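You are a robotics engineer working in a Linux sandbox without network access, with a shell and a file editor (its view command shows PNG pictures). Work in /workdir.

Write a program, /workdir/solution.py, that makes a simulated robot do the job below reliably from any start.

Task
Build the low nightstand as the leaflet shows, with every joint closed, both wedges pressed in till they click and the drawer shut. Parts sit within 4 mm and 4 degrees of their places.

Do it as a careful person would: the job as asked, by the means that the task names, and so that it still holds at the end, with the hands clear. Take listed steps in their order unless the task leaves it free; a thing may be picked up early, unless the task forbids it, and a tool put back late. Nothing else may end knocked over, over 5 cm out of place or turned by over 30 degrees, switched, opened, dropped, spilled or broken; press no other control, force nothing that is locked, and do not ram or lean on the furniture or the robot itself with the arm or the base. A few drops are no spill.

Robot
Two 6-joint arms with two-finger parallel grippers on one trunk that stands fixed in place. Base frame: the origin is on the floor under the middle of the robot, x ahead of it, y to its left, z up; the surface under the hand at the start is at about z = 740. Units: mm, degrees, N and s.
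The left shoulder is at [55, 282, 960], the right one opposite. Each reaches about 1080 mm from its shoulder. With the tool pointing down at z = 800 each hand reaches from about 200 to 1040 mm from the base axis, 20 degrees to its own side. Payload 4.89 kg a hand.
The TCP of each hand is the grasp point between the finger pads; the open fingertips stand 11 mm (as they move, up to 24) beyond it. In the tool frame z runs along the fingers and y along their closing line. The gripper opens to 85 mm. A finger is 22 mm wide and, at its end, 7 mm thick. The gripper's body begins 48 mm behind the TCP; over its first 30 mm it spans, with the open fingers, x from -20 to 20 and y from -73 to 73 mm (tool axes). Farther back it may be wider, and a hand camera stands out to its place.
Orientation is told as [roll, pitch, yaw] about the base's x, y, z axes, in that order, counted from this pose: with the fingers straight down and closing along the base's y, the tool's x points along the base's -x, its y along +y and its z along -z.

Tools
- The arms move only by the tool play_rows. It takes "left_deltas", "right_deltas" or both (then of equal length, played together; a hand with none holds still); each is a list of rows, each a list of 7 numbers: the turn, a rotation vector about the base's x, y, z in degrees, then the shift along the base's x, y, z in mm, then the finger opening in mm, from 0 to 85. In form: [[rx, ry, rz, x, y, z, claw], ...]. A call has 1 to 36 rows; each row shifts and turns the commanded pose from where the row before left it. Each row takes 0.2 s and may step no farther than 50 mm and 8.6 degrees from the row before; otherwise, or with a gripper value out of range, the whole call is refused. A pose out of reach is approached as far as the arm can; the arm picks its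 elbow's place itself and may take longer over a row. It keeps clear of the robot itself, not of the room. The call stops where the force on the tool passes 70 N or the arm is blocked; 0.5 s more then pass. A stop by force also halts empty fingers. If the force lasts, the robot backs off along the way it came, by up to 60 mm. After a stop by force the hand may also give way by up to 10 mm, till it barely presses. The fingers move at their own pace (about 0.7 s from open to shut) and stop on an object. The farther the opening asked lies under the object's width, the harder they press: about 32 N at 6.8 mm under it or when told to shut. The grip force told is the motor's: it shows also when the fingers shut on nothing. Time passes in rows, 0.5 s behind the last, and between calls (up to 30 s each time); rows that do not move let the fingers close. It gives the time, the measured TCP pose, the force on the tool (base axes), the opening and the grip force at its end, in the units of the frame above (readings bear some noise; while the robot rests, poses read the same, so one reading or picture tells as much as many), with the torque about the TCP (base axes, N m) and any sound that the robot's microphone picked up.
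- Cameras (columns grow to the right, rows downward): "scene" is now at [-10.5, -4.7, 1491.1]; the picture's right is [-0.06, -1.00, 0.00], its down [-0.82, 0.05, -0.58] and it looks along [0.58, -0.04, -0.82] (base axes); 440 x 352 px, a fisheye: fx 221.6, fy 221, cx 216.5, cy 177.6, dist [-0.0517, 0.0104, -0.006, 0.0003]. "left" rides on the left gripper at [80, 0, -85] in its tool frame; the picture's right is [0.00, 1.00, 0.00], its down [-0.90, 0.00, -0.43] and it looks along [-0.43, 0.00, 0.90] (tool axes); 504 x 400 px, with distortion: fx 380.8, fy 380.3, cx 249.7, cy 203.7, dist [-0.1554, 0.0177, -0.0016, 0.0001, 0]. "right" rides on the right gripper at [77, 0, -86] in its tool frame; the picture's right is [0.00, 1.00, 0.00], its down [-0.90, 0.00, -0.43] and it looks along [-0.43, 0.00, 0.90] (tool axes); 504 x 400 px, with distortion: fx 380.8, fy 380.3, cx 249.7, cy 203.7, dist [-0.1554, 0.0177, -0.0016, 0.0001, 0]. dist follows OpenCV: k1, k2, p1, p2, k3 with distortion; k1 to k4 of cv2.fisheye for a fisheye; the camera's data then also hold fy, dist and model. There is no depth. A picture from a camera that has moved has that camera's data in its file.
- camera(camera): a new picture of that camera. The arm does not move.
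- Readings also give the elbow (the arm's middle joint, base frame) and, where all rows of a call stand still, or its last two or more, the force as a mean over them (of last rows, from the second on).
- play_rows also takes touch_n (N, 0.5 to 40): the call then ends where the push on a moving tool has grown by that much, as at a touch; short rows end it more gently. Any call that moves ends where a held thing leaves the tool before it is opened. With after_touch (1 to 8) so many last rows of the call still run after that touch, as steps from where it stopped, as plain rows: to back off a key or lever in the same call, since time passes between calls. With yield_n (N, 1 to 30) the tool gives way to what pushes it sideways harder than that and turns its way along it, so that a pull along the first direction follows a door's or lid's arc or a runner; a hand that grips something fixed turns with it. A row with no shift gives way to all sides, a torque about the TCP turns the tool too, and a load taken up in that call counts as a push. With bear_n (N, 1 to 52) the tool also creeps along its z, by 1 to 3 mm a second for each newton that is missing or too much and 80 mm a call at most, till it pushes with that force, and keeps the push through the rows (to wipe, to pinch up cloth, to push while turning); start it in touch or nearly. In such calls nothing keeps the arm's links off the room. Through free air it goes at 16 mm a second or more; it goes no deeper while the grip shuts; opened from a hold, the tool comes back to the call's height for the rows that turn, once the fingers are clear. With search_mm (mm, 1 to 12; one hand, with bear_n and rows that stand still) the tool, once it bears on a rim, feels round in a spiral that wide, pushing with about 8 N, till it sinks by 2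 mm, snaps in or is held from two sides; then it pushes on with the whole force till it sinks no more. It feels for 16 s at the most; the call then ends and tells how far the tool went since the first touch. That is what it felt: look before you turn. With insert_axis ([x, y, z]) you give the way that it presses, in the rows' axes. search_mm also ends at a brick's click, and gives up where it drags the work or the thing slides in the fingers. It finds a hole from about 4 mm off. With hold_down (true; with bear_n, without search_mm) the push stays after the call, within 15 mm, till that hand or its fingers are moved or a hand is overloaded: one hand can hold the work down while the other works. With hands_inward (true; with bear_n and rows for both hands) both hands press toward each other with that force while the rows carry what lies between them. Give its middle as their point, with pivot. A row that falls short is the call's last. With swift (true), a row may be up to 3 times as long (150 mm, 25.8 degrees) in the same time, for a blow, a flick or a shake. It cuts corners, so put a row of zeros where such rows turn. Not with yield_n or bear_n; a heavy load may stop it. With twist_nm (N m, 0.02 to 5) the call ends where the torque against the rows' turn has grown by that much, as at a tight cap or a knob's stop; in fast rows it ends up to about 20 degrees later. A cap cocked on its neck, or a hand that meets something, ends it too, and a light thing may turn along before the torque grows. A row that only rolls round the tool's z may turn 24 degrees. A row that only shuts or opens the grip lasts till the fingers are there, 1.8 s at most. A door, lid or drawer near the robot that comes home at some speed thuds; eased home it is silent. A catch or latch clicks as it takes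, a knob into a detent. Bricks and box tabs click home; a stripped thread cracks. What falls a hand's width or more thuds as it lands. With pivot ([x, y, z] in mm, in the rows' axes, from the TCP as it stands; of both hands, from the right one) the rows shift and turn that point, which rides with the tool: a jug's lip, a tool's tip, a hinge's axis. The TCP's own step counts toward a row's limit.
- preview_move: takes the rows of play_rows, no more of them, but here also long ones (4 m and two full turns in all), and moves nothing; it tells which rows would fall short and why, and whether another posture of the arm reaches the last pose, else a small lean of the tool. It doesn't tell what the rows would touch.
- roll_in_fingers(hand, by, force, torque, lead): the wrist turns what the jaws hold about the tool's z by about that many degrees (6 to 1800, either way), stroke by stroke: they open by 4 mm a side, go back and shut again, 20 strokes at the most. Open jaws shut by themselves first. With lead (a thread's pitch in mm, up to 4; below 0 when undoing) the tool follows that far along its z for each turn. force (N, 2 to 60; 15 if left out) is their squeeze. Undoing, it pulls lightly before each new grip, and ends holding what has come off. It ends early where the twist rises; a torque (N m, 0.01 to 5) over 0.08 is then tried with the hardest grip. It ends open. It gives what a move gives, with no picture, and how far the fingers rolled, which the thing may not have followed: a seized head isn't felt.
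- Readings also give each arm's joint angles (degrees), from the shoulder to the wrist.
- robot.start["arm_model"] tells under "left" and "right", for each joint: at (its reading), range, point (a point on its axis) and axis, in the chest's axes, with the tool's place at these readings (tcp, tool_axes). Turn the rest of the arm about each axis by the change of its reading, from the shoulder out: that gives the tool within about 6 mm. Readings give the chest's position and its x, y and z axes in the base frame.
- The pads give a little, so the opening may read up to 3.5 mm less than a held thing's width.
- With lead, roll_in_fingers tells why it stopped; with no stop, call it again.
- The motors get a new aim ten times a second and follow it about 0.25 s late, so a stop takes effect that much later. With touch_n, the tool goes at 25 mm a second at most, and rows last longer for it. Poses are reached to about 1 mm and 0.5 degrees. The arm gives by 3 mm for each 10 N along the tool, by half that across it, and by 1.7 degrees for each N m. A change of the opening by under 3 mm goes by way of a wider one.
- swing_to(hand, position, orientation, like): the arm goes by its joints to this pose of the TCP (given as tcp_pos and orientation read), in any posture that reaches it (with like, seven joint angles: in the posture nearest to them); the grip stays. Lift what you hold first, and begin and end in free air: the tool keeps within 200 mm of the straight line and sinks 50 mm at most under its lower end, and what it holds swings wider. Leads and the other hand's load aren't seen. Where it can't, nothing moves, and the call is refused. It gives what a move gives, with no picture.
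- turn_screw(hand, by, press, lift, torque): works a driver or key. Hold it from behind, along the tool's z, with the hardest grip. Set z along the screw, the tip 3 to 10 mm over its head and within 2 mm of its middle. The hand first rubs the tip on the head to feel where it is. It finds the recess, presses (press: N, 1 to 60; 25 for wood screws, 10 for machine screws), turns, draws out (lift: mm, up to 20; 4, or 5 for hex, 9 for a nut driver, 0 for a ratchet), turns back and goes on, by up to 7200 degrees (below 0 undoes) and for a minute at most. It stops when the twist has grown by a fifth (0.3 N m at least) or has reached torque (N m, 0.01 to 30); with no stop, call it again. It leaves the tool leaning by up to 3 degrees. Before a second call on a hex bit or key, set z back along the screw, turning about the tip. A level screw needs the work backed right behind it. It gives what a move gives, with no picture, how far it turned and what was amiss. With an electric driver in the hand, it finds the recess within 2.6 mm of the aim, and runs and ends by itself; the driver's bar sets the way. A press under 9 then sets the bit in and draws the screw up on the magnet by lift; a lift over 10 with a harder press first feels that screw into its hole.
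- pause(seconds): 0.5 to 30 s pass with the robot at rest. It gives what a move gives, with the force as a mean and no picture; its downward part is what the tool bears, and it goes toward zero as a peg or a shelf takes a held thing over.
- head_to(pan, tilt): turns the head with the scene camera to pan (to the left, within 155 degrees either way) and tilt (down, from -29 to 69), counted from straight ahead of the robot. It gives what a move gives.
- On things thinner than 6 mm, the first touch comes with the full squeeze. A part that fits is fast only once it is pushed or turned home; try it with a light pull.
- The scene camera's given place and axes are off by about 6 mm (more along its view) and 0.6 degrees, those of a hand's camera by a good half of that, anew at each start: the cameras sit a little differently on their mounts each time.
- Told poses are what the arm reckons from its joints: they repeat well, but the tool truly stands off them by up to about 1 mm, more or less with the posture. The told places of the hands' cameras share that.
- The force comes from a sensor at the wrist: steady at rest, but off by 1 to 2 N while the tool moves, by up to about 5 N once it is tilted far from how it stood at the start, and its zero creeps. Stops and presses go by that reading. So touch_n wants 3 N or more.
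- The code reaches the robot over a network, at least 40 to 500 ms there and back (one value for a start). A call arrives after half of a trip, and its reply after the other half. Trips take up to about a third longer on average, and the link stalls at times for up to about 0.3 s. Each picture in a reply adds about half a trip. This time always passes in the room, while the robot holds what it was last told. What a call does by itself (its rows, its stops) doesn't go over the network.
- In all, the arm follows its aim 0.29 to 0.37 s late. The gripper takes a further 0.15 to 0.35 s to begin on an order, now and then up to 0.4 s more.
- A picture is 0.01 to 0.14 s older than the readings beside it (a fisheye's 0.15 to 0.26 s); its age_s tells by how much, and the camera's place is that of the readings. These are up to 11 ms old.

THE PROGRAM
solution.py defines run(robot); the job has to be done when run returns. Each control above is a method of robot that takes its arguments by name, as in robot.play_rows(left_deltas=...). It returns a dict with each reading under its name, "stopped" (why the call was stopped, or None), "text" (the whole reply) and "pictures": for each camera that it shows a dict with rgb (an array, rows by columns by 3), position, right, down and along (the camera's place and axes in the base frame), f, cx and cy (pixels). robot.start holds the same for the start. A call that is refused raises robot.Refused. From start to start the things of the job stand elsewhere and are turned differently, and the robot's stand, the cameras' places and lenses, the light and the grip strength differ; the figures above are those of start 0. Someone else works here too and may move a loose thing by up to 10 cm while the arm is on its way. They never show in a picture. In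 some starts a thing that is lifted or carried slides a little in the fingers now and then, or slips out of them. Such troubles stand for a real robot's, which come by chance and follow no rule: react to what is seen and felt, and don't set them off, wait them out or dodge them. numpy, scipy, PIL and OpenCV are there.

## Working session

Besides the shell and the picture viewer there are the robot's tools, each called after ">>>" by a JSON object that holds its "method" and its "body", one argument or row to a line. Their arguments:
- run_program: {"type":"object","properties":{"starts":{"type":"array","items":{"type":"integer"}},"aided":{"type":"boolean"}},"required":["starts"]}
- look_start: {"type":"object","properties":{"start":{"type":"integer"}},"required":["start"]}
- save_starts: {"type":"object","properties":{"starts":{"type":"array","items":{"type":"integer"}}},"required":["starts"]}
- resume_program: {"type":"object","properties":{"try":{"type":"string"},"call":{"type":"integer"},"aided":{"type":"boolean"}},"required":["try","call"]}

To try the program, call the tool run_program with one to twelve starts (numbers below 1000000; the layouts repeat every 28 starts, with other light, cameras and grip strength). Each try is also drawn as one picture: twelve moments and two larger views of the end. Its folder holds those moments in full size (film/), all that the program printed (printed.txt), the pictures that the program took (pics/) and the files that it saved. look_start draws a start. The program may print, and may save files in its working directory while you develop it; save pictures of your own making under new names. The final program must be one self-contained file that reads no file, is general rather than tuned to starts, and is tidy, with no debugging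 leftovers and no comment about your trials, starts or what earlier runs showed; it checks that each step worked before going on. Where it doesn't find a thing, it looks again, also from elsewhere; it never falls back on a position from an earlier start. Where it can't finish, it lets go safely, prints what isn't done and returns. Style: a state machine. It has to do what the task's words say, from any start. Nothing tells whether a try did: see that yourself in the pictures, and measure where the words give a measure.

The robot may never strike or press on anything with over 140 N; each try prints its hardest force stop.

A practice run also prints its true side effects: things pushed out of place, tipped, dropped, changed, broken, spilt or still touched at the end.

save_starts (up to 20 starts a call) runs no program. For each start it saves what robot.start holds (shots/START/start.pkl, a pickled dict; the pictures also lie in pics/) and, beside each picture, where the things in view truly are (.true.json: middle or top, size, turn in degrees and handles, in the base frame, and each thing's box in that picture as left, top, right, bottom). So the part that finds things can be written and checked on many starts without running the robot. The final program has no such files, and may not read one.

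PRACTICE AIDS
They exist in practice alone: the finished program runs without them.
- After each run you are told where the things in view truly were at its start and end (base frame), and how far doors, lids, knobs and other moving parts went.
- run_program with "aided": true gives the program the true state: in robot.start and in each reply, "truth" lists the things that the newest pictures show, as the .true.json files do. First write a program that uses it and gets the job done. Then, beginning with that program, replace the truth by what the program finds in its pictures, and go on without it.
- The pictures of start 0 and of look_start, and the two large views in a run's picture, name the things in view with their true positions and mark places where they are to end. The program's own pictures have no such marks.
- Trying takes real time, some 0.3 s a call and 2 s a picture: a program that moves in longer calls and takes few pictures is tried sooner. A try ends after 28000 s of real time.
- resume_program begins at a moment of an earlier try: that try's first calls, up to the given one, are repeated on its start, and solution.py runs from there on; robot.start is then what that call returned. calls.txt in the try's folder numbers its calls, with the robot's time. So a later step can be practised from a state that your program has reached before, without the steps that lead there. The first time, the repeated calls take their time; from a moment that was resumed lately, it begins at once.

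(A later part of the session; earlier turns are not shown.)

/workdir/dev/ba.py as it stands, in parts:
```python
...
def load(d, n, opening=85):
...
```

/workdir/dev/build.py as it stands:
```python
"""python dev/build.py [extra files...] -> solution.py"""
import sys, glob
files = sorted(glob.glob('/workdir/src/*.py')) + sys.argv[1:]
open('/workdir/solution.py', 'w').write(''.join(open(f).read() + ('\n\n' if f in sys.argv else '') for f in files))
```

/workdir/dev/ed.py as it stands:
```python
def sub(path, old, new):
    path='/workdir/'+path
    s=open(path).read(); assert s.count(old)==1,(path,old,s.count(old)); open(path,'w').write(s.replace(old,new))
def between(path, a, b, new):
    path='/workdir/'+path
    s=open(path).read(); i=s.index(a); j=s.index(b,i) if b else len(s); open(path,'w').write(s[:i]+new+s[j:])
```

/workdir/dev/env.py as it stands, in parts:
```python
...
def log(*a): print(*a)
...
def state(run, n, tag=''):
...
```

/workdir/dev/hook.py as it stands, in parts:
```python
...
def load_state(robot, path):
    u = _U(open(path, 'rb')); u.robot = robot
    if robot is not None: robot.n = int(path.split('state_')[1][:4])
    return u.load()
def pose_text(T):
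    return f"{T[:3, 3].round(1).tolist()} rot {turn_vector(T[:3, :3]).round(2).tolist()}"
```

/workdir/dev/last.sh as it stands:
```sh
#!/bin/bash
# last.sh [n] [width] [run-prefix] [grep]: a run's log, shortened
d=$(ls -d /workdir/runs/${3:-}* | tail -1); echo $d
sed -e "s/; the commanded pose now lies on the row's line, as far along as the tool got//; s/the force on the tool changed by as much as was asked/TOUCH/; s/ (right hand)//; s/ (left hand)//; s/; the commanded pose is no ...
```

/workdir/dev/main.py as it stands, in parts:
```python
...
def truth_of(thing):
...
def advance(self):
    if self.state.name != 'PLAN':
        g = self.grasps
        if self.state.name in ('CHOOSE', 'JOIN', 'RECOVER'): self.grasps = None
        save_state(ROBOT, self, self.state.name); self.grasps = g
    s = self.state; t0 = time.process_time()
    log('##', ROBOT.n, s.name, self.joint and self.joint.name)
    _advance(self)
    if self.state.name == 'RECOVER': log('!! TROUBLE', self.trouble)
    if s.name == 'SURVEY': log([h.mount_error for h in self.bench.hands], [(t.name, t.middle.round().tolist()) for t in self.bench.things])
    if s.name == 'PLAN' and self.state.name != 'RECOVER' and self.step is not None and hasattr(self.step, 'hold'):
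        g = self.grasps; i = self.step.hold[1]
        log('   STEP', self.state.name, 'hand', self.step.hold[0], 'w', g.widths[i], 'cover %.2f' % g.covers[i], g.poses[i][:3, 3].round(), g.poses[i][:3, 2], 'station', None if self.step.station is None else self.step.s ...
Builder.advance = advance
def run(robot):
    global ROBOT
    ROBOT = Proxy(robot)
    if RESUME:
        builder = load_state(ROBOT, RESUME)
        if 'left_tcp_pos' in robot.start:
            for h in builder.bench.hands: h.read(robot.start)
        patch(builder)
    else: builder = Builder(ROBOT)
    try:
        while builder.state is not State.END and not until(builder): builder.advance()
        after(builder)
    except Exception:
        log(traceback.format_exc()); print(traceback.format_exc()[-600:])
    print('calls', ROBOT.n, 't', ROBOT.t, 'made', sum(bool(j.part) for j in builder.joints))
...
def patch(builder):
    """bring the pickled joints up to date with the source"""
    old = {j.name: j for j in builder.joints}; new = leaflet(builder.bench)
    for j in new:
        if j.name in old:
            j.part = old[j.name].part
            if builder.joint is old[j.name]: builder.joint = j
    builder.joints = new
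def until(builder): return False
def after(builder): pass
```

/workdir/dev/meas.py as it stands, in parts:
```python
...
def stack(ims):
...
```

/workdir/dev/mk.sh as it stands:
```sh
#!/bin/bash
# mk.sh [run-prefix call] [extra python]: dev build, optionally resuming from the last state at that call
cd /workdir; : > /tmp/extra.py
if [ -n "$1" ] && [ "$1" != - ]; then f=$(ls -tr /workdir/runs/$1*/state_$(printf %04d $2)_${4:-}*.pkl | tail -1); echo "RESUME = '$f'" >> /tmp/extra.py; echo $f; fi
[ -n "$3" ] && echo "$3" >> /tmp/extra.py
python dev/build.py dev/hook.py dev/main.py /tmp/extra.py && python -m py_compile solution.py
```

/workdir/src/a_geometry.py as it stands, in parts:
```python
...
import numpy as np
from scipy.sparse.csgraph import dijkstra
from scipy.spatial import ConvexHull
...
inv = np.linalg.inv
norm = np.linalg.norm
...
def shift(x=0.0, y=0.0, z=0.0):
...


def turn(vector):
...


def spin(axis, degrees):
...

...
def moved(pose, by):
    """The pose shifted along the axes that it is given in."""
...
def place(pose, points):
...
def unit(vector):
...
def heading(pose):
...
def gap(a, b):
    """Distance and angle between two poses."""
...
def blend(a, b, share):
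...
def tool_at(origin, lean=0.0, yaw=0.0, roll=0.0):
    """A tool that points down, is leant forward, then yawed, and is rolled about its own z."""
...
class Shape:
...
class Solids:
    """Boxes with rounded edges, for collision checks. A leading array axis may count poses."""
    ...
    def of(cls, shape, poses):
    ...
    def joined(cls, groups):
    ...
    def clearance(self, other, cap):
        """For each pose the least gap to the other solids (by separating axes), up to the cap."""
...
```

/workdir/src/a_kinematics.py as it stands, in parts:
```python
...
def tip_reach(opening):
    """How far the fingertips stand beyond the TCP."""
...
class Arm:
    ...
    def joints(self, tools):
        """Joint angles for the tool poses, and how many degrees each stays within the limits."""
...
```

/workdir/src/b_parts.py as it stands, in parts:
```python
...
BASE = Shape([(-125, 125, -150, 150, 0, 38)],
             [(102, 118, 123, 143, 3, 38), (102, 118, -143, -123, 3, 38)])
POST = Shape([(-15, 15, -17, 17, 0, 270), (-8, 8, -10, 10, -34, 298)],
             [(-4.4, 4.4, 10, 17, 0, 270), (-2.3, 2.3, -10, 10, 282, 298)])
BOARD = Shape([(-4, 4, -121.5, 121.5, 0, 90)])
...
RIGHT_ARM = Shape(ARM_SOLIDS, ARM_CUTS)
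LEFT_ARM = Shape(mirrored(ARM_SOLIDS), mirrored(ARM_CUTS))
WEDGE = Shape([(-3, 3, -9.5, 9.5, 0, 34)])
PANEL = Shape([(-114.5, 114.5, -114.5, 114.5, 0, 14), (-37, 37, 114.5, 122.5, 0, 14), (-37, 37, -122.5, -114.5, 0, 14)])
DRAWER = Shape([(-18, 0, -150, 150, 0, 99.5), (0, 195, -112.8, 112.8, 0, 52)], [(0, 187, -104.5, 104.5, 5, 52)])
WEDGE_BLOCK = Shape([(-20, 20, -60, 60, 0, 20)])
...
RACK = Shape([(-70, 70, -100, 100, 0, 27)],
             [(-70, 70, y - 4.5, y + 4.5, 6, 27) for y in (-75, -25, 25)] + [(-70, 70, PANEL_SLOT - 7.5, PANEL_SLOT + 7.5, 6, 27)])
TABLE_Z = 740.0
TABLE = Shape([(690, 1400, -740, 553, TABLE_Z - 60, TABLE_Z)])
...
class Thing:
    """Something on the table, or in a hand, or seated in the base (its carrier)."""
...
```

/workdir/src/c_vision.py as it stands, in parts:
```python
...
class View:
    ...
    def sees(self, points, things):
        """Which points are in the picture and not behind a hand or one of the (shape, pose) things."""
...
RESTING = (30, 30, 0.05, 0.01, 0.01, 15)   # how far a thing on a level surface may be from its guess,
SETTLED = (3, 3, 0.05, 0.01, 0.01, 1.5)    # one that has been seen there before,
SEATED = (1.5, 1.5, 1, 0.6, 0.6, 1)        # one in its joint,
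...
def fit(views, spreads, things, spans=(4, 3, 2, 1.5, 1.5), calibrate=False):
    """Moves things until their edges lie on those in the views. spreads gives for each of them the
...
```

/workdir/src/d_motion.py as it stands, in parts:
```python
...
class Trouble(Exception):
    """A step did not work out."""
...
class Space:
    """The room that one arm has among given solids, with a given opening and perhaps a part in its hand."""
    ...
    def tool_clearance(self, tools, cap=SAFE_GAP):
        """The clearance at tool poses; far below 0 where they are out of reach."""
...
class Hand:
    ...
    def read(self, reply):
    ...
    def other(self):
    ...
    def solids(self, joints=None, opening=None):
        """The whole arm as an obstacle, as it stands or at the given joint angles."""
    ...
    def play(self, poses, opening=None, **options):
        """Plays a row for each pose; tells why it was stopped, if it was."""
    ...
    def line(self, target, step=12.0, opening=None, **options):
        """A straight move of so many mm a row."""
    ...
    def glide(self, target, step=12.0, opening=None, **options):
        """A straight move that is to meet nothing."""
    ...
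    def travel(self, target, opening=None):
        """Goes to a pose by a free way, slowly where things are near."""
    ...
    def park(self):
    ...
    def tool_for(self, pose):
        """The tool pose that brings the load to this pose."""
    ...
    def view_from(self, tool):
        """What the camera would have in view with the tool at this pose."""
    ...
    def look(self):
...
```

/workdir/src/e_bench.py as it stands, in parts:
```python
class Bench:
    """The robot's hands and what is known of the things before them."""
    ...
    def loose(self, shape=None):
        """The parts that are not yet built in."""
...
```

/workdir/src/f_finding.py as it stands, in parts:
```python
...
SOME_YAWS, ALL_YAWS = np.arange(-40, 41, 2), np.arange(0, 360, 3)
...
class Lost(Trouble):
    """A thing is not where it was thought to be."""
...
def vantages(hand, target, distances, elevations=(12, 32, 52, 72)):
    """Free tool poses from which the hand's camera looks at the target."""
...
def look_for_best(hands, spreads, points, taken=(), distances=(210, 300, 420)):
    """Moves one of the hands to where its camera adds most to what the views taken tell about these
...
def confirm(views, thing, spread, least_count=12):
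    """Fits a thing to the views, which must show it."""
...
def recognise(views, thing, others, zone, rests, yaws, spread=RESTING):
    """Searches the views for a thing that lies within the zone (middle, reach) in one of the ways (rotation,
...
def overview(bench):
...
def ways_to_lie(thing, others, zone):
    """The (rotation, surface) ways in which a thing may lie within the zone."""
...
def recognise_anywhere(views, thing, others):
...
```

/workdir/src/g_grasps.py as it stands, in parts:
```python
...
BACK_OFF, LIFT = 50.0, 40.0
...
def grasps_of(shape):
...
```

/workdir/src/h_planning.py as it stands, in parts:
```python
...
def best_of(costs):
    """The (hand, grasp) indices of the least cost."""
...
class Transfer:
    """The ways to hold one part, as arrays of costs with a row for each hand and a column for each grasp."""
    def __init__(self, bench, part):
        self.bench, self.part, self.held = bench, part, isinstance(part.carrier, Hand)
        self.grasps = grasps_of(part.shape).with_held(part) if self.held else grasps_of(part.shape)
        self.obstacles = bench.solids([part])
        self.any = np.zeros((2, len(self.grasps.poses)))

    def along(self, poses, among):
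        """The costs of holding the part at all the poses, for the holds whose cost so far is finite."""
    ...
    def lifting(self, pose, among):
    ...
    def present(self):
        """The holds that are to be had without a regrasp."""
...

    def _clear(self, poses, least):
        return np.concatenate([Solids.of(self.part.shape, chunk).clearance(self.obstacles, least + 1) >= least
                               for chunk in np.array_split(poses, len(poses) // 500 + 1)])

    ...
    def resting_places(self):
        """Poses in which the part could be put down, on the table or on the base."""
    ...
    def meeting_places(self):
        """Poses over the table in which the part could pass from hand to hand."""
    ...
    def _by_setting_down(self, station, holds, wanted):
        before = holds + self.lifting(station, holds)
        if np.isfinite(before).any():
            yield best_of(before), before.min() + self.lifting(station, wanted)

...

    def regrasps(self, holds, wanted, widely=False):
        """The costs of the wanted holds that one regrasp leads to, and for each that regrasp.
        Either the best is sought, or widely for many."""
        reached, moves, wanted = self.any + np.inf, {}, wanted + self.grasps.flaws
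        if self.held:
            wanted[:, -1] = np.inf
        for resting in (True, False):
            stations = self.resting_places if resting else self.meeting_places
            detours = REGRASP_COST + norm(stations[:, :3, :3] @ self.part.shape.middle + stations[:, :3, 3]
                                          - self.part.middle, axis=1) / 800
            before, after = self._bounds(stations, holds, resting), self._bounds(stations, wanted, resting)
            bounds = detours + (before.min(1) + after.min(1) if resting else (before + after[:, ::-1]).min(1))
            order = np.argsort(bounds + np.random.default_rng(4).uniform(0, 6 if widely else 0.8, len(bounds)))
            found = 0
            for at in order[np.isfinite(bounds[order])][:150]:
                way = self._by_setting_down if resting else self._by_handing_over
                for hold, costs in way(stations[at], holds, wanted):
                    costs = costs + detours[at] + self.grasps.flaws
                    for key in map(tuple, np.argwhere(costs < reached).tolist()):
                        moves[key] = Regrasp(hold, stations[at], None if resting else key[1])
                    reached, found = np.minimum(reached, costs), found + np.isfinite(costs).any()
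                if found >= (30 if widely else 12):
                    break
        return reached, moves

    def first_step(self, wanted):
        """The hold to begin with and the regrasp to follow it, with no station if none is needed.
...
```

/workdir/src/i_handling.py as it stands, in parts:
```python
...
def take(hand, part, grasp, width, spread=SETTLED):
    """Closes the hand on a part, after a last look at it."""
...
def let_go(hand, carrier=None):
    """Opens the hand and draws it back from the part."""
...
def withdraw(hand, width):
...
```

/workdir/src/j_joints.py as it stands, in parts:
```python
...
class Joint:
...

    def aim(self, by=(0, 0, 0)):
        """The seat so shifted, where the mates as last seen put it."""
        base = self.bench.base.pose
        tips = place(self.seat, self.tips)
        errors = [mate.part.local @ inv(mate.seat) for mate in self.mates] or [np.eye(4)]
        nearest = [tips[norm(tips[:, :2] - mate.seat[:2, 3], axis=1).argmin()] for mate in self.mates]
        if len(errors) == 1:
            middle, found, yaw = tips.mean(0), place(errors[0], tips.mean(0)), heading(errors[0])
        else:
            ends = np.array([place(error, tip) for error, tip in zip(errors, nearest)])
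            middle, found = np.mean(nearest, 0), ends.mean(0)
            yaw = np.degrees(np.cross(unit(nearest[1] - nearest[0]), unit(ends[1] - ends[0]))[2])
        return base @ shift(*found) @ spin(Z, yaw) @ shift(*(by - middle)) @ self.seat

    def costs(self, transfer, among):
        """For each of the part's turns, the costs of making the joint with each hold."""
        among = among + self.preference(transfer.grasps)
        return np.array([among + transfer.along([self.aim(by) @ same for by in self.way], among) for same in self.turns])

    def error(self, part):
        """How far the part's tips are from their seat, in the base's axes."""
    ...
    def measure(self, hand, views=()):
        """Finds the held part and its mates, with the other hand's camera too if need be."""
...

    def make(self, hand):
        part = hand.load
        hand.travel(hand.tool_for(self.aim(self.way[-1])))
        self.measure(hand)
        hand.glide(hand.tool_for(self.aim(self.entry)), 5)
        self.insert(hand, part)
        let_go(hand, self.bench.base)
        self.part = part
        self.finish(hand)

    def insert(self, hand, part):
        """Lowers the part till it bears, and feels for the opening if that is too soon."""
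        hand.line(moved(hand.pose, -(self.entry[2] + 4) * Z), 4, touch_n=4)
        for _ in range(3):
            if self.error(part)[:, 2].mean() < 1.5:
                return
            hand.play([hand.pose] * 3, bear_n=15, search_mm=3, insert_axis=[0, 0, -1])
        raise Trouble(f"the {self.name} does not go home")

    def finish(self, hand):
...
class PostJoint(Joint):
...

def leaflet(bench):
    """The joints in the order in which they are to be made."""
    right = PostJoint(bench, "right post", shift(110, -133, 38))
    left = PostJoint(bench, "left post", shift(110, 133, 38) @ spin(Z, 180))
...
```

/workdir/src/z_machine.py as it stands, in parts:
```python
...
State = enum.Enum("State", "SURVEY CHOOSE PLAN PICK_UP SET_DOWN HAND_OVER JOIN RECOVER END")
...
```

```bash
cd /workdir; cat /tmp/f5.py | head -70; sed -n 1,38p dev/feas.py | cut -c1-200 | head -50
```

```text
exec(open('/workdir/dev/env.py').read())
b=load_state(None,'/workdir/runs/008_start0/state_0024_surveyed.pkl')
T={t.name:t for t in b.things}; b.base=T['base']; T['panel'].shape=PANEL
def show(tr,h,pose):
    g=tr.grasps; P=pose@g.poses[h[1]]
    return f"{b.hands[h[0]].side} w{g.widths[h[1]]} cov{g.covers[h[1]]:.2f} loc{g.poses[h[1]][:3,3].round()} at{P[:3,3].round()} dir{P[:3,2]} cam{P[:3,0]}"
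S=dict(p1=shift(110,-133,38),p2=shift(110,133,38)@spin(Z,180),b0=shift(110,0,38),b1=shift(110,0,128),b2=shift(110,0,218),la=shift(110,133,308),ra=shift(110,-133,308))
P0={n:T[n].pose for n in T}
for n in S: T[n].pass_to(b.base); T[n].local=S[n]
def direct(name,seat,way,syms,v=False,src=None):
    part=T[name]; B=b.base.pose; tr=Transfer(b,part)
    if src is not None: keep=part.pose; part.pose=src
    holds=tr.present() if src is not False else tr.any
    if src is not None: part.pose=keep
    cs=[holds+tr.along([B@shift(*w)@seat@s for w in way],holds) for s in syms]
    k=int(np.argmin([c.min() for c in cs])); c=cs[k]
    if v and np.isfinite(c.min()): print('   ',name,c.min().round(1),show(tr,best_of(c),part.pose),'\n        ',show(tr,best_of(c),B@seat@syms[k]))
    return '%4.1f'%c.min()
I=np.eye(4); two=[I,spin(Z,180)]; four=[I,spin(Z,180),shift(z=14)@spin(X,180),shift(z=14)@spin(Y,180)]
def site(th,xc,yc,v=False):
    b.base.pose=frame(turn(Z*th),(xc,yc,740)); out=[]
    for w in ('w1','w2'):
        for y in (133,-133): out.append(direct(w,shift(110,y,320),[(0,0,9),(0,0,30)],two,v))
    out.append('|'); out.append(direct('panel',shift(10,0,308),[(0,0,0),(0,0,45)],four,v))
    b.things.remove(T['panel']); out.append(direct('dr',shift(-106,0,235),[(-60,0,0),(-205,0,5)],[I],v)); b.things.append(T['panel'])
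    b.things.remove(T['ra']); out.append(direct('la',S['la'],[(0,0,0),(0,0,38)],[I],v,moved(P0['la'],(20,-150,0))@shift(0,0,0))); b.things.append(T['ra'])
    print(th,xc,yc,' '.join(out))
if __name__=='__main__':
  for th in (-55,-63,-72):
    for xc in (770,800):
        for yc in (-325,-365,-405): site(th,xc,yc)
exec(open('/workdir/dev/env.py').read())
b=load_state(None,'/workdir/runs/008_start0/state_0024_surveyed.pkl')
T={t.name:t for t in b.things}
T['panel'].shape=PANEL
fixed=[t for t in b.furniture]+[T[n] for n in ('blk','rack')]
DROP=int(os.environ.get('DROP',8))
def up(z): return shift(z=z)
steps=[('postL',POST,shift(110,133,38)@spin(Z,180),[up(50)],lambda g:(g.poses[:,2,3]<135)&(g.poses[:,2,2]<.05)&(g.covers>.45),None),
 ('board1',BOARD,shift(110,0,38+DROP),[up(130),up(310-DROP)],lambda g:g.poses[:,2,2]<-.5,None),
 ('board2',BOARD,shift(110,0,128),[up(220)],lambda g:g.poses[:,2,2]<-.5,None),
 ('board3',BOARD,shift(110,0,218),[up(130)],lambda g:g.poses[:,2,2]<-.5,None),
 ('armL',LEFT_ARM,shift(110,133,308),[up(35),shift(-20,0,35)],None,None),
 ('armR',RIGHT_ARM,shift(110,-133,308),[up(35),shift(-20,0,35)],None,None),
 ('wL',WEDGE,shift(110,133,329),[up(30)],lambda g:g.poses[:,2,2]<-.2,None),
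 ('wR',WEDGE,shift(110,-133,329),[up(30)],lambda g:g.poses[:,2,2]<-.2,None),
 ('panel',PANEL,shift(10,0,308),[up(40)],None,'panel'),
 ('drawer',DRAWER,shift(-106-60,0,235),[shift(-150,0,5)],None,'dr')]
def study(th,xc,yc,verbose=False):
    B=frame(turn(Z*th),(xc,yc,740)); built=[Thing('',BASE,B),Thing('',POST,B@shift(110,-133,38))]; out=[]
    for name,shape,seat,way,filt,src in steps:
        g=grasps_of(shape); ch=g.all if filt is None else g.all[filt(g)]
        obs=Solids.joined([Solids.of(t.shape,t.pose) for t in fixed+built+([T['panel']] if name not in('panel','drawer') else [])])
        r=[]
        for h in b.hands:
            c=g.costs(h,ch,[B@seat]+[B@w@seat for w in way],obs)+2*(1-g.covers[ch])
            if src and np.isfinite(c).any(): c=c+g.costs(h,ch,[T[src].pose,up(40)@T[src].pose],b.solids([T[src]]+[T[k] for k in ('b0','b1','b2','panel')]))
            i=np.argmin(c); r.append('%s%4.1f'%(h.side[0],c[i]) if np.isfinite(c[i]) else '  -  ')
            if verbose and np.isfinite(c[i]):
                for w in np.unique(g.widths[ch]):
                    i=np.argmin(c+99*(g.widths[ch]!=w))
                    if np.isfinite(c[i]) and g.widths[ch][i]==w:
                        P=B@seat@g.poses[ch[i]]; print('   ',name,h.side,c[i].round(1),np.isfinite(c).sum(),'w',w,'cover',g.covers[ch[i]].round(2),'local',g.poses[ch[i]][:3,3],'dir',P[:3,2],'cam',P[:3
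        out.append('/'.join(r)); built.append(Thing('',shape,B@seat))
    print(th,xc,yc,' | '.join(out))
if __name__=='__main__':
    print(' '*12,'   |    '.join('%6s'%s[0] for s in steps))
    for a in [(-90,850,-297),(-90,870,-297),(-90,900,-297),(-90,928,-280),(-90,928,-240),(-90,928,-180),(-75,900,-275),(-75,930,-230),(-60,920,-250),(-105,890,-275),(-120,915,-255),(-120,950,-180),(-4
    study(-90,860,-297,True)
```

```bash
cd /workdir; cat > /tmp/e.py <<'E'
import sys; sys.path.insert(0,'/workdir/dev')
from ed import *
sub('src/a_geometry.py', 'from scipy.sparse', 'from scipy.optimize import least_squares\nfrom scipy.sparse')
open('/workdir/src/f_finding.py','a').write('''

def look_around(bench, zone, others, count, taken=()):
    """Further views of a zone of the table, from as different sides as can be."""
    (x, y), reach = zone
    steps = np.linspace(-reach, reach, 7)
    grid = np.array([(x + dx, y + dy, TABLE_Z + 15) for dx in steps for dy in steps])
    screens, views = [(thing.shape, thing.pose) for thing in others], list(taken)
    choices = [(hand, tool, hand.view_from(tool)) for hand in bench.hands if not hand.load
               for tool in vantages(hand, np.array([x, y, TABLE_Z]), (340, 440), (40, 58, 76))]
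    seen = {view: view.sees(grid, screens) for view in views + [choice[2] for choice in choices]}

    def gain(choice):
        unlike = min([norm(choice[2].pose[:3, 2] - view.pose[:3, 2]) for view in views] + [0.6])
        return (seen[choice[2]] / (1 + sum(seen[view] for view in views))).sum() * (0.3 + unlike)

    while choices and len(views) < len(taken) + count:
        hand, tool, _ = choices.pop(int(np.argmax([gain(choice) for choice in choices])))
        try:
            hand.other.park()
            hand.travel(tool, 85)
        except NoWay:
            continue
        views.append(hand.look())
        seen[views[-1]] = views[-1].sees(grid, screens)
    return views


def find_again(bench, thing, reach=120):
    """Looks for a thing about where it was last, and then all over the table."""
    known = bench.things
    others = [other for other in known if thing not in (other, other.carrier)]
    (x, y, _), size = thing.middle, norm(thing.shape.high - thing.shape.low) / 2
    zone, heights = ((x, y), reach), np.concatenate([place(t.pose, t.shape.corners)[:, 2] for t in known if t not in others])
    unseen = Shape([(x - reach - size, x + reach + size, y - reach - size, y + reach + size, TABLE_Z,
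                     min(heights.max(), TABLE_Z + np.ptp(heights) + BASE.high[2]))])
    bench.things = others + [Thing("unseen things", unseen, np.eye(4))]
    try:
        views = look_around(bench, ((x, y), reach + size / 2), others, 3)
        if recognise(views, thing, others, zone, [(thing.pose[:3, :3], heights.min())], ALL_YAWS):
            return
        views = look_around(bench, ((x, y), reach + size), others, 2, views)
        if recognise(views, thing, others, zone, ways_to_lie(thing, others, zone), ALL_YAWS):
            return
        if not recognise_anywhere(views + overview(bench), thing, others):
            raise Lost(thing)
    finally:
        bench.things = known
''')
sub('src/h_planning.py', '''        self.any = np.zeros((2, len(self.grasps.poses)))
''', '''        self.any = np.zeros((2, len(self.grasps.poses)))
        self.afterwards = self   # knows what will be in the way once the part has been put down
''')
sub('src/h_planning.py', 'before.min() + self.lifting(station, wanted)', 'before.min() + self.afterwards.lifting(station, wanted)')
sub('src/h_planning.py', '''        return np.concatenate([Solids.of(self.part.shape, chunk).clearance(self.obstacles, least + 1) >= least
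''', '''        return np.concatenate([Solids.of(self.part.shape, chunk).clearance(obstacles or self.obstacles, least + 1) >= least
''')
sub('src/h_planning.py', 'def _clear(self, poses, least):', 'def _clear(self, poses, least, obstacles=None):')
open('/workdir/src/h_planning.py','a').write('''
    def aside(self, path, joint):
        """The hold and the station by which the part gets out of the way of the base, which is to be towed along the path."""
        base, holds = self.bench.base, self.present()
        base.pose = path[-1]
        self.afterwards = Transfer(self.bench, self.part)
        wanted = joint.costs(self.afterwards, self.any).min(0)
        base.pose = path[0]
        swept = Solids.joined([Solids.of(BASE, pose @ shift(z=rise)) for pose in path for rise in (0, 30)])
        self.resting_places = self.resting_places[self._clear(self.resting_places, 20, swept)]
        self.meeting_places = self.meeting_places[:0]
        for goal in (wanted, self.any):
            once, moves = self.regrasps(holds, goal)
            if moves:
                return moves[best_of(once + goal)]
        return None

    def _top_spot(self):
        """A spot near the part's middle where fingertips from above meet its top."""
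        shape, pose, steps = self.part.shape, self.part.pose, np.arange(-30, 31, 3.0)
        levels = np.unique(place(pose, shape.corners)[:, 2].round()) - 1
        columns = np.stack(np.meshgrid(*(place(pose, shape.centroid)[:2, None] + steps), levels, indexing="ij"), -1)
        filled = shape.distance(place(inv(pose), columns.reshape(-1, 3))).reshape(columns.shape[:3]) < 0
        tops = (columns[..., 2] * filled).max(2).astype(np.float32)
        highest = (tops >= cv2.dilate(tops, np.ones((9, 9)))) & (tops > 0)
        merits = cv2.GaussianBlur(highest.astype(np.float32), (0, 0), 2) - np.hypot(steps, steps[:, None]) / 100
        i, j = best_of(np.where(highest, -merits, np.inf))
        return np.array([*columns[i, j, 0, :2], tops[i, j] + 1])

    def pull(self):
        """A hand, its pose with the shut fingers over the part, and the shift that slides the part to where it can be grasped."""
        shape, pose, spot, best = self.part.shape, self.part.pose, self._top_spot(), (np.inf, None)
        for hand in self.bench.hands:
            outward = np.degrees(np.arctan2(*(spot - hand.arm.shoulder * hand.arm.mirror)[1::-1]))
            tools = [moved(tool_at(spot, lean, outward, roll) @ shift(z=-tip_reach(0)), 8 * Z)
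                     for lean in (0, 15, 30, 42) for roll in (0, 180)]
            for aside, length in itertools.product(range(-90, 91, 18), (50, 100, 150, 210)):
                by = turn(Z * (outward + aside)) @ (-length * X)
                shares = np.linspace(0, 1, 6)
                poses = np.array([moved(pose, share * by + 15 * Z) for share in shares])
                gaps = Solids.of(shape, poses).clearance(self.obstacles, 12)
                inside = (np.abs(place(poses[-1], shape.centroid) - TABLE.middle) < (TABLE.high - TABLE.low) / 2 - 70)[:2]
                if gaps.min() < min(gaps[0], 12) - 1 or not inside.all():
                    continue
                space = Space(hand.arm, self.obstacles, 0)
                tool = next((tool for tool in tools if space.tool_clearance(
                    [moved(tool, share * by) for share in shares] + [moved(tool, LIFT * Z)], 6).min() > 4), None)
                if tool is not None:
                    cost = min((self.lifting(moved(pose, by), self.any) + self.grasps.flaws).min() + length / 300,
                               30 - length / 50 * np.cos(np.radians(aside)))
                    best = min(best, (cost, (hand, tool, by)), key=lambda entry: entry[0])
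        return best[1]


# ---------------------------------------------------------------------------
# Planning how the base is towed to where the arms reach all of the nightstand
# ---------------------------------------------------------------------------
SITE = shift(TABLE.low[0] + 88, -352, TABLE_Z) @ spin(Z, -63)
FRICTION_ARM = 165.0   # the torque that turns the base on the table, over the force that slides it (mm)


def at_site(base):
    distance, angle = gap(base.pose, SITE)
    return distance < 16 and angle < 4


def towing_path(bench, post):
    """Poses of the base on a way to the site along which it trails after the post, with little torque on that."""
    ends = np.array([(*pose[:2, 3], heading(pose)) for pose in (bench.base.pose, SITE)])
    fixed = Solids.joined([Solids.of(thing.shape, thing.pose) for thing in bench.things if thing.shape in (RACK, WEDGE_BLOCK)])

    def poses_of(states):
        return np.array([shift(x, y, TABLE_Z) @ spin(Z, angle) for x, y, angle in states])

    def misfits(inner):
        states = np.vstack([ends[0], inner.reshape(-1, 3), ends[1]])
        steps = np.diff(states, axis=0) * (1, 1, np.radians(FRICTION_ARM))
        halfway, lengths = poses_of((states[1:] + states[:-1]) / 2), norm(steps, axis=1) + 0.1
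        levers = halfway[:, :3, :3] @ post.local[:3, 3]
        torques = (FRICTION_ARM * steps[:, 2] - levers[:, 0] * steps[:, 1] + levers[:, 1] * steps[:, 0]) / lengths
        gaps = Solids.of(BASE, np.concatenate([halfway, poses_of(states[1:-1])])).clearance(fixed, 22)
        return np.concatenate([torques / 30, lengths / 30, (22 - gaps) / 4])

    inner = least_squares(misfits, np.linspace(*ends, 10)[1:-1].ravel(), max_nfev=60).x
    return [bench.base.pose, *poses_of([*inner.reshape(-1, 3), ends[1]])]


def towing_hold(bench, post, path):
    """The hand and the grasp on the post for towing the base along the path."""
    grasps, base = grasps_of(POST), bench.base
    low = np.where(grasps.poses[:, 2, 3] < 140, grasps.poses[:, 2, 3] / 100, np.inf)
    costs = np.tile(low + 4 * (1 - grasps.covers), (2, 1))
    for pose, beside in zip(path[::-1], [path[-2], *path[:0:-1]]):
        base.pose = pose
        for row, hand in zip(costs, bench.hands):
            row += grasps.costs(hand.arm, np.isfinite(row), [post.pose], bench.solids([post])) / 4
            row += grasps.costs(hand.arm, np.isfinite(row), [post.pose, beside @ post.local], Solids.of(TABLE, np.eye(4))) / 20
    if not np.isfinite(costs).any():
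        raise Trouble("there is no hold by which to tow the base")
    side, grasp = best_of(costs)
    return bench.hands[side], grasps.poses[grasp], grasps.widths[grasp]
''')
open('/workdir/src/i_handling.py','a').write('''

def pull_nearer(hand, part, tool, by):
    """Slides a part over the table under the fingertips."""
    grasp = inv(part.pose) @ tool
    hand.travel(moved(tool, LIFT * Z), 0)
    confirm([hand.look()], part, SETTLED)
    hand.glide(part.pose @ grasp, 8)
    if not hand.line(moved(hand.pose, -18 * Z), 3, touch_n=4):
        raise Lost(part)
    before = hand.pose
    hand.line(moved(hand.pose, by), 8, bear_n=9, insert_axis=[0, 0, -1])
    part.pose = moved(part.pose, (hand.pose - before)[:3, 3] * (1, 1, 0))
    hand.glide(moved(hand.pose, LIFT * Z), 10)
    confirm([hand.look()], part, RESTING)


def tow(bench, post, path):
    """Draws the base along the path by one of its posts."""
    base = bench.base
    hand, grasp, width = towing_hold(bench, post, path)
    hand.other.park()
    take(hand, post, grasp, width, SEATED)
    hold = inv(base.pose) @ moved(hand.pose, 1.5 * Z)
    counts = [int(gap(a @ hold, b @ hold)[0] / 10 + gap(a, b)[1] / 3) + 1 for a, b in zip(path, path[1:])]
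    stopped = hand.play([blend(a, b, (i + 1) / count) @ hold for a, b, count in zip(path, path[1:], counts) for i in range(count)])
    reached = hand.pose @ inv(hold)
    base.pose = shift(*reached[:2, 3], TABLE_Z) @ spin(Z, heading(reached))
    withdraw(hand, width)
    survey_base(bench, RESTING)
    if stopped:
        raise Trouble(f"towing the base was stopped: {stopped}")
''')
open('/workdir/src/f_finding.py','a').write('''

def survey_base(bench, spread):
    """Finds the base and its posts from two sides."""
    base, views = bench.base, []
    posts = [thing for thing in bench.things if thing.carrier is base and thing.shape is POST]
    for _ in range(2):
        views.append(look_for_best(bench.hands, {base: spread}, place(base.pose, BASE.corners), views, (380, 470)))
        confirm(views, base, spread)
    fit(views, {base: SETTLED, **dict.fromkeys(posts, SEATED)}, bench.things)
''')

between('src/j_joints.py', '    def aim(self', '    def costs(', '''    def aim(self, by=(0, 0, 0)):
        """The seat so shifted, where the mates as last seen put it."""
        nominal = shift(*by) @ self.seat
        tips = place(nominal, self.tips)
        errors = [mate.part.local @ inv(mate.seat) for mate in self.mates] or [np.eye(4)]
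        if len(errors) == 1:
            middle, found, yaw = tips.mean(0), place(errors[0], tips.mean(0)), heading(errors[0])
        else:
            nearest = [tips[norm(tips[:, :2] - mate.seat[:2, 3], axis=1).argmin()] for mate in self.mates]
            ends = np.array([place(error, tip) for error, tip in zip(errors, nearest)])
            middle, found = np.mean(nearest, 0), ends.mean(0)
            yaw = np.degrees(np.cross(unit(nearest[1] - nearest[0]), unit(ends[1] - ends[0]))[2])
        return self.bench.base.pose @ shift(*found) @ spin(Z, yaw) @ shift(*-middle) @ nominal

''')
between('src/j_joints.py', '    def make(self', '    def insert(', '''    def align(self, hand, by):
        """Brings the held part to the seat so shifted, as exactly as the arm can."""
        for _ in range(3):
            hand.glide(hand.tool_for(self.aim(by)), 5)
            if np.abs(self.error(hand.load) - self.error_at(by))[:, :2].max() < 0.3:
                return

    def error_at(self, by):
        return (place(self.aim(by), self.tips) - place(self.aim(), self.tips)) @ self.bench.base.pose[:3, :3]

    def make(self, hand):
        part = hand.load
        hand.travel(hand.tool_for(self.aim(self.way[-1])))
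        self.measure(hand)
        self.align(hand, self.entry)
        self.insert(hand, part)
        let_go(hand, self.bench.base)
        self.part = part
        self.finish(hand)

''')
between('src/j_joints.py', 'def leaflet(', None, '''class BoardJoint(Joint):
    shape, tips = BOARD, [(0, -121.5, 0), (0, 121.5, 0)]
    turns = [np.eye(4), spin(Z, 180), shift(z=90) @ spin(X, 180), shift(z=90) @ spin(Y, 180)]

    def __init__(self, bench, name, seat, mates):
        super().__init__(bench, name, seat, mates)
        depth = mates[0].seat[2, 3] + POST.solids[0, 2, 1] - seat[2, 3]
        self.way, self.entry = [(0, 0, 8), (0, 0, depth / 2), (0, 0, depth + 38)], (0, 0, depth + 4)


class ArmJoint(Joint):
    way, entry, tips = [(0, 0, 0), (0, 0, 34), (-12, 0, 40)], (0, 0, 32), [(0, 0, 0)]

    def __init__(self, bench, name, shape, post):
        super().__init__(bench, name, shift(*post.seat[:3, 3] + POST.solids[0, 2, 1] * Z), [post])
        self.shape = shape


class WedgeJoint(Joint):
    shape, turns = WEDGE, [np.eye(4), spin(Z, 180)]
    way, entry, tips = [(0, 0, 9), (0, 0, 32)], (0, 0, 20), [(0, 0, 0)]


class PanelJoint(Joint):
    shape, tips = PANEL, [(0, -122.5, 0), (0, 122.5, 0)]
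    turns = [np.eye(4), spin(Z, 180), shift(z=14) @ spin(X, 180), shift(z=14) @ spin(Y, 180)]
    way, entry = [(0, 0, 0), (0, 0, 45)], (0, 0, 32)


class DrawerJoint(Joint):
    shape, tips = DRAWER, [(195, -112.8, 0), (195, 112.8, 0)]
    way, entry = [(-60, 0, 0), (-215, 0, 5)], (-200, 0, 5)


def leaflet(bench):
    """The joints in the order in which they are to be made."""
    posts = [PostJoint(bench, "right post", shift(110, -133, 38)),
             PostJoint(bench, "left post", shift(110, 133, 38) @ spin(Z, 180))]
    boards = [BoardJoint(bench, f"{name} back board", shift(110, 0, 38 + 90 * level), posts)
              for level, name in enumerate(("lowest", "middle", "top"))]
    arms = [ArmJoint(bench, "left side arm", LEFT_ARM, posts[1]), ArmJoint(bench, "right side arm", RIGHT_ARM, posts[0])]
    wedges = [WedgeJoint(bench, f"{side} wedge", shift(z=12) @ arm.seat, [arm]) for side, arm in zip(("left", "right"), arms)]
    return [*posts, *boards, *arms, *wedges, PanelJoint(bench, "top panel", shift(10, 0, 308), arms),
            DrawerJoint(bench, "drawer", shift(-106, 0, 235), arms)]
''')
between('src/z_machine.py', 'State = ', 'def run(', '''State = enum.Enum("State", "SURVEY CHOOSE PLAN PULL PICK_UP SET_DOWN HAND_OVER JOIN TOW RECOVER FIND END")


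class Builder:
    """Each state has a method of its name, which does its work and gives the next state."""

    def __init__(self, robot):
        self.bench = Bench(robot)
        self.joints = leaflet(self.bench)
        self.state, self.troubles = State.SURVEY, []
        self.joint = self.part = self.path = self.step = self.grasps = None

    def advance(self):
        try:
            self.state = getattr(self, self.state.name.lower())()
        except Trouble as trouble:
            print(f"{self.state.name}: {trouble}")
            self.troubles.append(trouble)
            self.state = State.RECOVER

    def survey(self):
        survey(self.bench)
        return State.CHOOSE

    def choose(self):
        bench, open_joints = self.bench, [joint for joint in self.joints if not joint.part]
        if not open_joints:
            return State.END
        self.joint, self.path = open_joints[0], None
        if self.joint.shape is not POST and not at_site(bench.base):
            self.path = towing_path(bench, self.joints[0].part)
            swept = Solids.of(BASE, np.array(self.path))
            parts = [part for part in bench.loose() if swept.clearance(Solids.of(part.shape, part.pose), 9).min() < 8]
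            if not parts:
                return State.TOW
            self.part = min(parts, key=lambda part: part.middle[0])
            self.joint = next(joint for joint in open_joints if joint.shape is self.part.shape)
        elif self.part not in bench.loose(self.joint.shape):
            self.part = min(bench.loose(self.joint.shape), key=lambda part: abs(part.middle[1]))
        return State.PLAN

    def plan(self):
        transfer = Transfer(self.bench, self.part)
        if not transfer.held and not np.isfinite(transfer.present()).any():
            self.step = transfer.pull()
            if self.step is None:
                raise Trouble(f"there is no way to get hold of the {self.part.name}")
            return State.PULL
        if self.path:
            self.step = transfer.aside(self.path, self.joint)
        else:
            costs = self.joint.costs(transfer, transfer.any)
            self.step = transfer.first_step(costs.min(0))
        self.grasps = transfer.grasps
        if self.step is None:
            raise Trouble(f"there is no way to get the {self.part.name} to its place")
        if not transfer.held:
            return State.PICK_UP
        if self.step.station is None:
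            self.part.local = self.part.local @ inv(self.joint.turns[costs[:, self.step.hold[0], -1].argmin()])
            return State.JOIN
        return State.SET_DOWN if self.step.taken is None else State.HAND_OVER

    def pull(self):
        hand, tool, by = self.step
        hand.other.park()
        pull_nearer(hand, self.part, tool, by)
        return State.CHOOSE

    def pick_up(self):
        side, grasp = self.step.hold
        hand = self.bench.hands[side]
        hand.other.park()
        pick_up(hand, self.part, self.grasps.poses[grasp], self.grasps.widths[grasp])
        return State.PLAN

    def set_down(self):
        self.part.carrier.other.park()
        set_down(self.part.carrier, self.step.station)
        return State.CHOOSE

    def hand_over(self):
        grasp = self.step.taken
        self.part.carrier.other.park()
        hand_over(self.part.carrier, self.step.station, self.grasps.poses[grasp], self.grasps.widths[grasp])
        return State.PLAN

    def join(self):
        self.part.carrier.other.park()
        self.joint.make(self.part.carrier)
        return State.CHOOSE

    def tow(self):
        tow(self.bench, self.joints[0].part, self.path)
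        return State.CHOOSE

    def recover(self):
        trouble = self.troubles[-1]
        if isinstance(trouble, Lost) and trouble.thing.carrier is None and len(self.troubles) < 5:
            return State.FIND
        return State.END

    def find(self):
        find_again(self.bench, self.troubles[-1].thing)
        return State.CHOOSE


''')
sub('dev/main.py', "self.trouble)", "self.troubles[-1])")
sub('dev/main.py', "    if s.name == 'SURVEY':", "    if s.name == 'FIND': t = self.troubles[-1].thing; log('   FOUND', t.name, t.middle.round(), truth_of(t), '%.1fs' % (time.process_time() - t0))\n    if s.name == 'SURVEY':")
sub('dev/main.py', "    builder.joints = new\n", "    builder.joints = new\n    if not hasattr(builder, 'troubles'): builder.troubles, builder.path = [builder.trouble], None\n")
E
python /tmp/e.py; cat > /tmp/t1.py <<'E'
exec(open('/workdir/dev/env.py').read())
B=state('014',57); b=B.bench; J=leaflet(b)
posts=[t for t in b.things if t.shape is POST]
posts.sort(key=lambda t: t.carrier is None)
for j,p in zip(J,posts): p.carrier=b.base; p.local=j.seat; j.part=p
t0=time.time(); path=towing_path(b,posts[0]); print(time.time()-t0)
for a,c in zip(path,path[1:]):
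    st=np.r_[c[:2,3]-a[:2,3], np.radians(heading(c)-heading(a))*165]; lv=(a[:3,:3]+c[:3,:3])@posts[0].local[:3,3]/2
    print(c[:2,3].round(), round(heading(c)), (c@posts[0].local)[:2,3].round(), 'tq %.2f'%(6.8e-3*(165*st[2]-lv[0]*st[1]+lv[1]*st[0])/norm(st)))
t0=time.time(); h,g,w=towing_hold(b,posts[0],path); print(h.side,g,w,time.time()-t0)
T={t.name:t for t in b.things}
t0=time.time(); tr=Transfer(b,T['left side arm']); s=tr.aside(path,J[5]); print(s, T['left side arm'].pose, time.time()-t0)
T['left side arm'].pose=s.station
b.base.pose=SITE; T['right side arm'].pose=moved(T['right side arm'].pose,(130,0,0))
t0=time.time(); tr=Transfer(b,T['right side arm']); print(np.isfinite(tr.present()).sum(), tr.pull(), time.time()-t0)
E
python /tmp/t1.py
```

```text
0.799006462097168
[ 940. -140.] -5 [1037. -283.] tq 0.04
[ 928. -170.] -14 [1003. -325.] tq 0.04
[ 919. -202.] -21 [ 974. -366.] tq 0.04
[ 907. -234.] -28 [ 942. -403.] tq 0.05
[ 889. -263.] -35 [ 903. -435.] tq 0.06
[ 866. -288.] -42 [ 858. -461.] tq 0.07
[ 839. -307.] -50 [ 807. -477.] tq 0.09
[ 808. -325.] -58 [ 753. -488.] tq 0.11
[ 778. -352.] -63 [ 709. -510.] tq 0.13
right [[-0.5   0.    0.87 -5.95]
 [ 0.    1.    0.    0.  ]
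 [-0.87  0.   -0.5  67.93]
 [ 0.    0.    0.    1.  ]] 34.0 1.2504563331604004Traceback (most recent call last):
  File "/tmp/t1.py", line 12, in <module>
    t0=time.time(); tr=Transfer(b,T['left side arm']); s=tr.aside(path,J[5]); print(s, T['left side arm'].pose, time.time()-t0)
                                                         ~~~~~~~~^^^^^^^^^^^
  File "/workdir/src/h_planning.py", line 179, in aside
    once, moves = self.regrasps(holds, goal)
                  ~~~~~~~~~~~~~^^^^^^^^^^^^^
  File "/workdir/src/h_planning.py", line 135, in regrasps
    before, after = self._bounds(stations, holds, resting), self._bounds(stations, wanted, resting)
                    ~~~~~~~~~~~~^^^^^^^^^^^^^^^^^^^^^^^^^^
  File "/workdir/src/h_planning.py", line 79, in _bounds
    joints, costs = self.grasps.reach_costs(hand.arm, chosen, stations[rows])
                    ~~~~~~~~~~~~~~~~~~~~~~~^^^^^^^^^^^^^^^^^^^^^^^^^^^^^^^^^^
  File "/workdir/src/g_grasps.py", line 71, in reach_costs
    slack, strain = slack.reshape(len(poses), -1), np.abs(poses[:, 2, :3] @ self.twists[chosen].T)
                    ~~~~~~~~~~~~~^^^^^^^^^^^^^^^^
ValueError: cannot reshape array of size 0 into shape (0,newaxis)
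```

```bash
cd /workdir; cat > /tmp/e.py <<'E'
import sys; sys.path.insert(0,'/workdir/dev')
from ed import *
sub('src/h_planning.py', "def regrasps(self, holds, wanted, widely=False):", "def regrasps(self, holds, wanted, widely=False, kinds=(True, False)):")
sub('src/h_planning.py', "for resting in (True, False):", "for resting in kinds:")
sub('src/h_planning.py', "        self.meeting_places = self.meeting_places[:0]\n", "")
sub('src/h_planning.py', "once, moves = self.regrasps(holds, goal)", "once, moves = self.regrasps(holds, goal, kinds=[True])")
E
python /tmp/e.py; python /tmp/t1.py | tail -22; dev/mk.sh 014 57
```

```text
[ 919. -202.] -21 [ 974. -366.] tq 0.04
[ 907. -234.] -28 [ 942. -403.] tq 0.05
[ 889. -263.] -35 [ 903. -435.] tq 0.06
[ 866. -288.] -42 [ 858. -461.] tq 0.07
[ 839. -307.] -50 [ 807. -477.] tq 0.09
[ 808. -325.] -58 [ 753. -488.] tq 0.11
[ 778. -352.] -63 [ 709. -510.] tq 0.13
right [[-0.5   0.    0.87 -5.95]
 [ 0.    1.    0.    0.  ]
 [-0.87  0.   -0.5  67.93]
 [ 0.    0.    0.    1.  ]] 34.0 1.7540736198425293
Regrasp(hold=(1, 816), station=array([[  -0.83,    0.  ,    0.56,  691.64],
       [  -0.56,   -0.  ,   -0.83, -700.78],
       [   0.  ,   -1.  ,    0.  ,  757.  ],
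       [   0.  ,    0.  ,    0.  ,    1.  ]]), taken=None) [[  -0.09   -0.      1.    796.47]
 [  -1.     -0.     -0.09 -682.72]
 [   0.     -1.     -0.    756.99]
 [   0.      0.      0.      1.  ]] 6.354523181915283
0 (<__main__.Hand object at 0x7fdfe464ae90>, array([[  -0.86,    0.14,    0.49, 1062.11],
       [   0.12,    0.99,   -0.07, -563.07],
       [  -0.5 ,    0.  ,   -0.87,  785.04],
       [   0.  ,    0.  ,    0.  ,    1.  ]]), array([-88.4 , -46.75,   0.  ])) 1.9327478408813477
/workdir/runs/014_start0/state_0057_RECOVER.pkl
```

>>> {"method": "resume_program", "body": {
  "try": "014_start0",
  "call": 57,
  "aided": true
}}

```text
start 0: the program ran to its end; ended at 149 s after 0 calls; force stops 0; side effects: none; picture: runs/015_start0/film.png
truly, at the start (base frame, mm): nightstand base middle [954.0, -114.0, 759.0], turned -86.0 degrees; grooved post middle [923.0, -309.0, 755.0], turned -90.0 degrees; left side arm middle [781.0, -579.0, 765.0], turned 148.0 degrees; grooved post middle [899.0, -381.0, 755.0], turned -89.0 degrees; right side arm middle [951.0, -552.0, 765.0], turned 29.0 degrees; back board middle [900.0, 97.0, 791.0], turned 0.0 degrees; back board middle [900.0, 147.0, 791.0], turned 0.0 degrees; back board middle [900.0, 197.0, 791.0], turned 0.0 degrees; lugged top panel middle [900.0, 247.0, 861.0], turned 0.0 degrees; oak-fronted drawer box middle [919.0, 404.0, 790.0], turned 173.0 degrees; walnut wedge middle [753.0, -80.0, 765.0], turned -90.0 degrees; walnut wedge middle [753.0, -140.0, 765.0], turned -90.0 degrees
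truly, at the end (base frame, mm): nightstand base middle [954.0, -114.0, 759.0], turned -86.0 degrees; grooved post middle [1073.0, -239.0, 909.0], turned 94.0 degrees; left side arm middle [781.0, -579.0, 765.0], turned 148.0 degrees; grooved post middle [953.0, -397.0, 755.0], turned -89.0 degrees; right side arm middle [951.0, -552.0, 765.0], turned 29.0 degrees; back board middle [900.0, 97.0, 791.0], turned 0.0 degrees; back board middle [900.0, 147.0, 791.0], turned 0.0 degrees; back board middle [900.0, 197.0, 791.0], turned 0.0 degrees; lugged top panel middle [900.0, 247.0, 861.0], turned 0.0 degrees; oak-fronted drawer box middle [919.0, 404.0, 790.0], turned 173.0 degrees; walnut wedge middle [753.0, -80.0, 765.0], turned -90.0 degrees; leaflet middle [1291.0, -405.0, 873.0], turned -106.0 degrees
ution.py", line 2037, in run
    while builder.state is not State.END and not until(builder): builder.advance()
                                                                 ~~~~~~~~~~~~~~~^^
  File "solution.py", line 2019, in advance
    _advance(self)
    ~~~~~~~~^^^^^^
  File "solution.py", line 1842, in advance
    self.state = getattr(self, self.state.name.lower())()
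                 ~~~~~~~~~~~~~~~~~~~~~~~~~~~~~~~~~~~~~~^^
  File "solution.py", line 1916, in join
    self.part.carrier.other.park()
    ^^^^^^^^^^^^^^^^^^^^^^^
AttributeError: 'NoneType' object has no attribute 'other'

calls 57 t 0 made 1
```

```bash
cd /workdir; dev/last.sh 60 230 015 '^(##|!!|   |Trace|  File|[A-Z])|stopped'
```

```text
/workdir/runs/015_start0
## 57 JOIN left post
Traceback (most recent call last):
  File "solution.py" line 2037 in run
    while builder.state is not State.END and not until(builder): builder.advance()
                                                                 ~~~~~~~~~~~~~~~^^
  File "solution.py" line 2019 in advance
    _advance(self)
    ~~~~~~~~^^^^^^
  File "solution.py" line 1842 in advance
    self.state = getattr(self self.state.name.lower())()
                 ~~~~~~~~~~~~~~~~~~~~~~~~~~~~~~~~~~~~~~^^
  File "solution.py" line 1916 in join
    self.part.carrier.other.park()
    ^^^^^^^^^^^^^^^^^^^^^^^
AttributeError: 'NoneType' object has no attribute 'other'
```

```bash
cd /workdir; cat > /tmp/e.py <<'E'
import sys; sys.path.insert(0,'/workdir/dev')
from ed import *
sub('dev/hook.py', "    return u.load()\n", "    b = u.load(); b.state = State[path.split('state_')[1][5:-4]]\n    return b\n")
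E
python /tmp/e.py; dev/mk.sh 014 57
```

```text
/workdir/runs/014_start0/state_0057_RECOVER.pkl
```

>>> {"method": "resume_program", "body": {
  "try": "014_start0",
  "call": 57,
  "aided": true
}}

```text
start 0: the program ran to its end; ended at 207 s after 24 calls; force stops 0; side effects: none; picture: runs/016_start0/film.png
truly, at the start (base frame, mm): nightstand base middle [954.0, -114.0, 759.0], turned -86.0 degrees; grooved post middle [923.0, -309.0, 755.0], turned -90.0 degrees; left side arm middle [781.0, -579.0, 765.0], turned 148.0 degrees; grooved post middle [899.0, -381.0, 755.0], turned -89.0 degrees; right side arm middle [951.0, -552.0, 765.0], turned 29.0 degrees; back board middle [900.0, 97.0, 791.0], turned 0.0 degrees; back board middle [900.0, 147.0, 791.0], turned 0.0 degrees; back board middle [900.0, 197.0, 791.0], turned 0.0 degrees; lugged top panel middle [900.0, 247.0, 861.0], turned 0.0 degrees; oak-fronted drawer box middle [919.0, 404.0, 790.0], turned 173.0 degrees; walnut wedge middle [753.0, -80.0, 765.0], turned -90.0 degrees; walnut wedge middle [753.0, -140.0, 765.0], turned -90.0 degrees
truly, at the end (base frame, mm): nightstand base middle [954.0, -114.0, 759.0], turned -86.0 degrees; grooved post middle [1073.0, -240.0, 909.0], turned 94.0 degrees; left side arm middle [781.0, -579.0, 765.0], turned 148.0 degrees; grooved post middle [1177.0, -98.0, 755.0], turned 166.0 degrees; right side arm middle [951.0, -552.0, 765.0], turned 29.0 degrees; back board middle [900.0, 97.0, 791.0], turned 0.0 degrees; back board middle [900.0, 147.0, 791.0], turned 0.0 degrees; back board middle [900.0, 197.0, 791.0], turned 0.0 degrees; lugged top panel middle [900.0, 243.0, 861.0], turned 0.0 degrees; oak-fronted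 drawer box middle [919.0, 404.0, 790.0], turned 173.0 degrees
JOIN: the post slipped out of the left hand
calls 81 t 207.2 made 1
```

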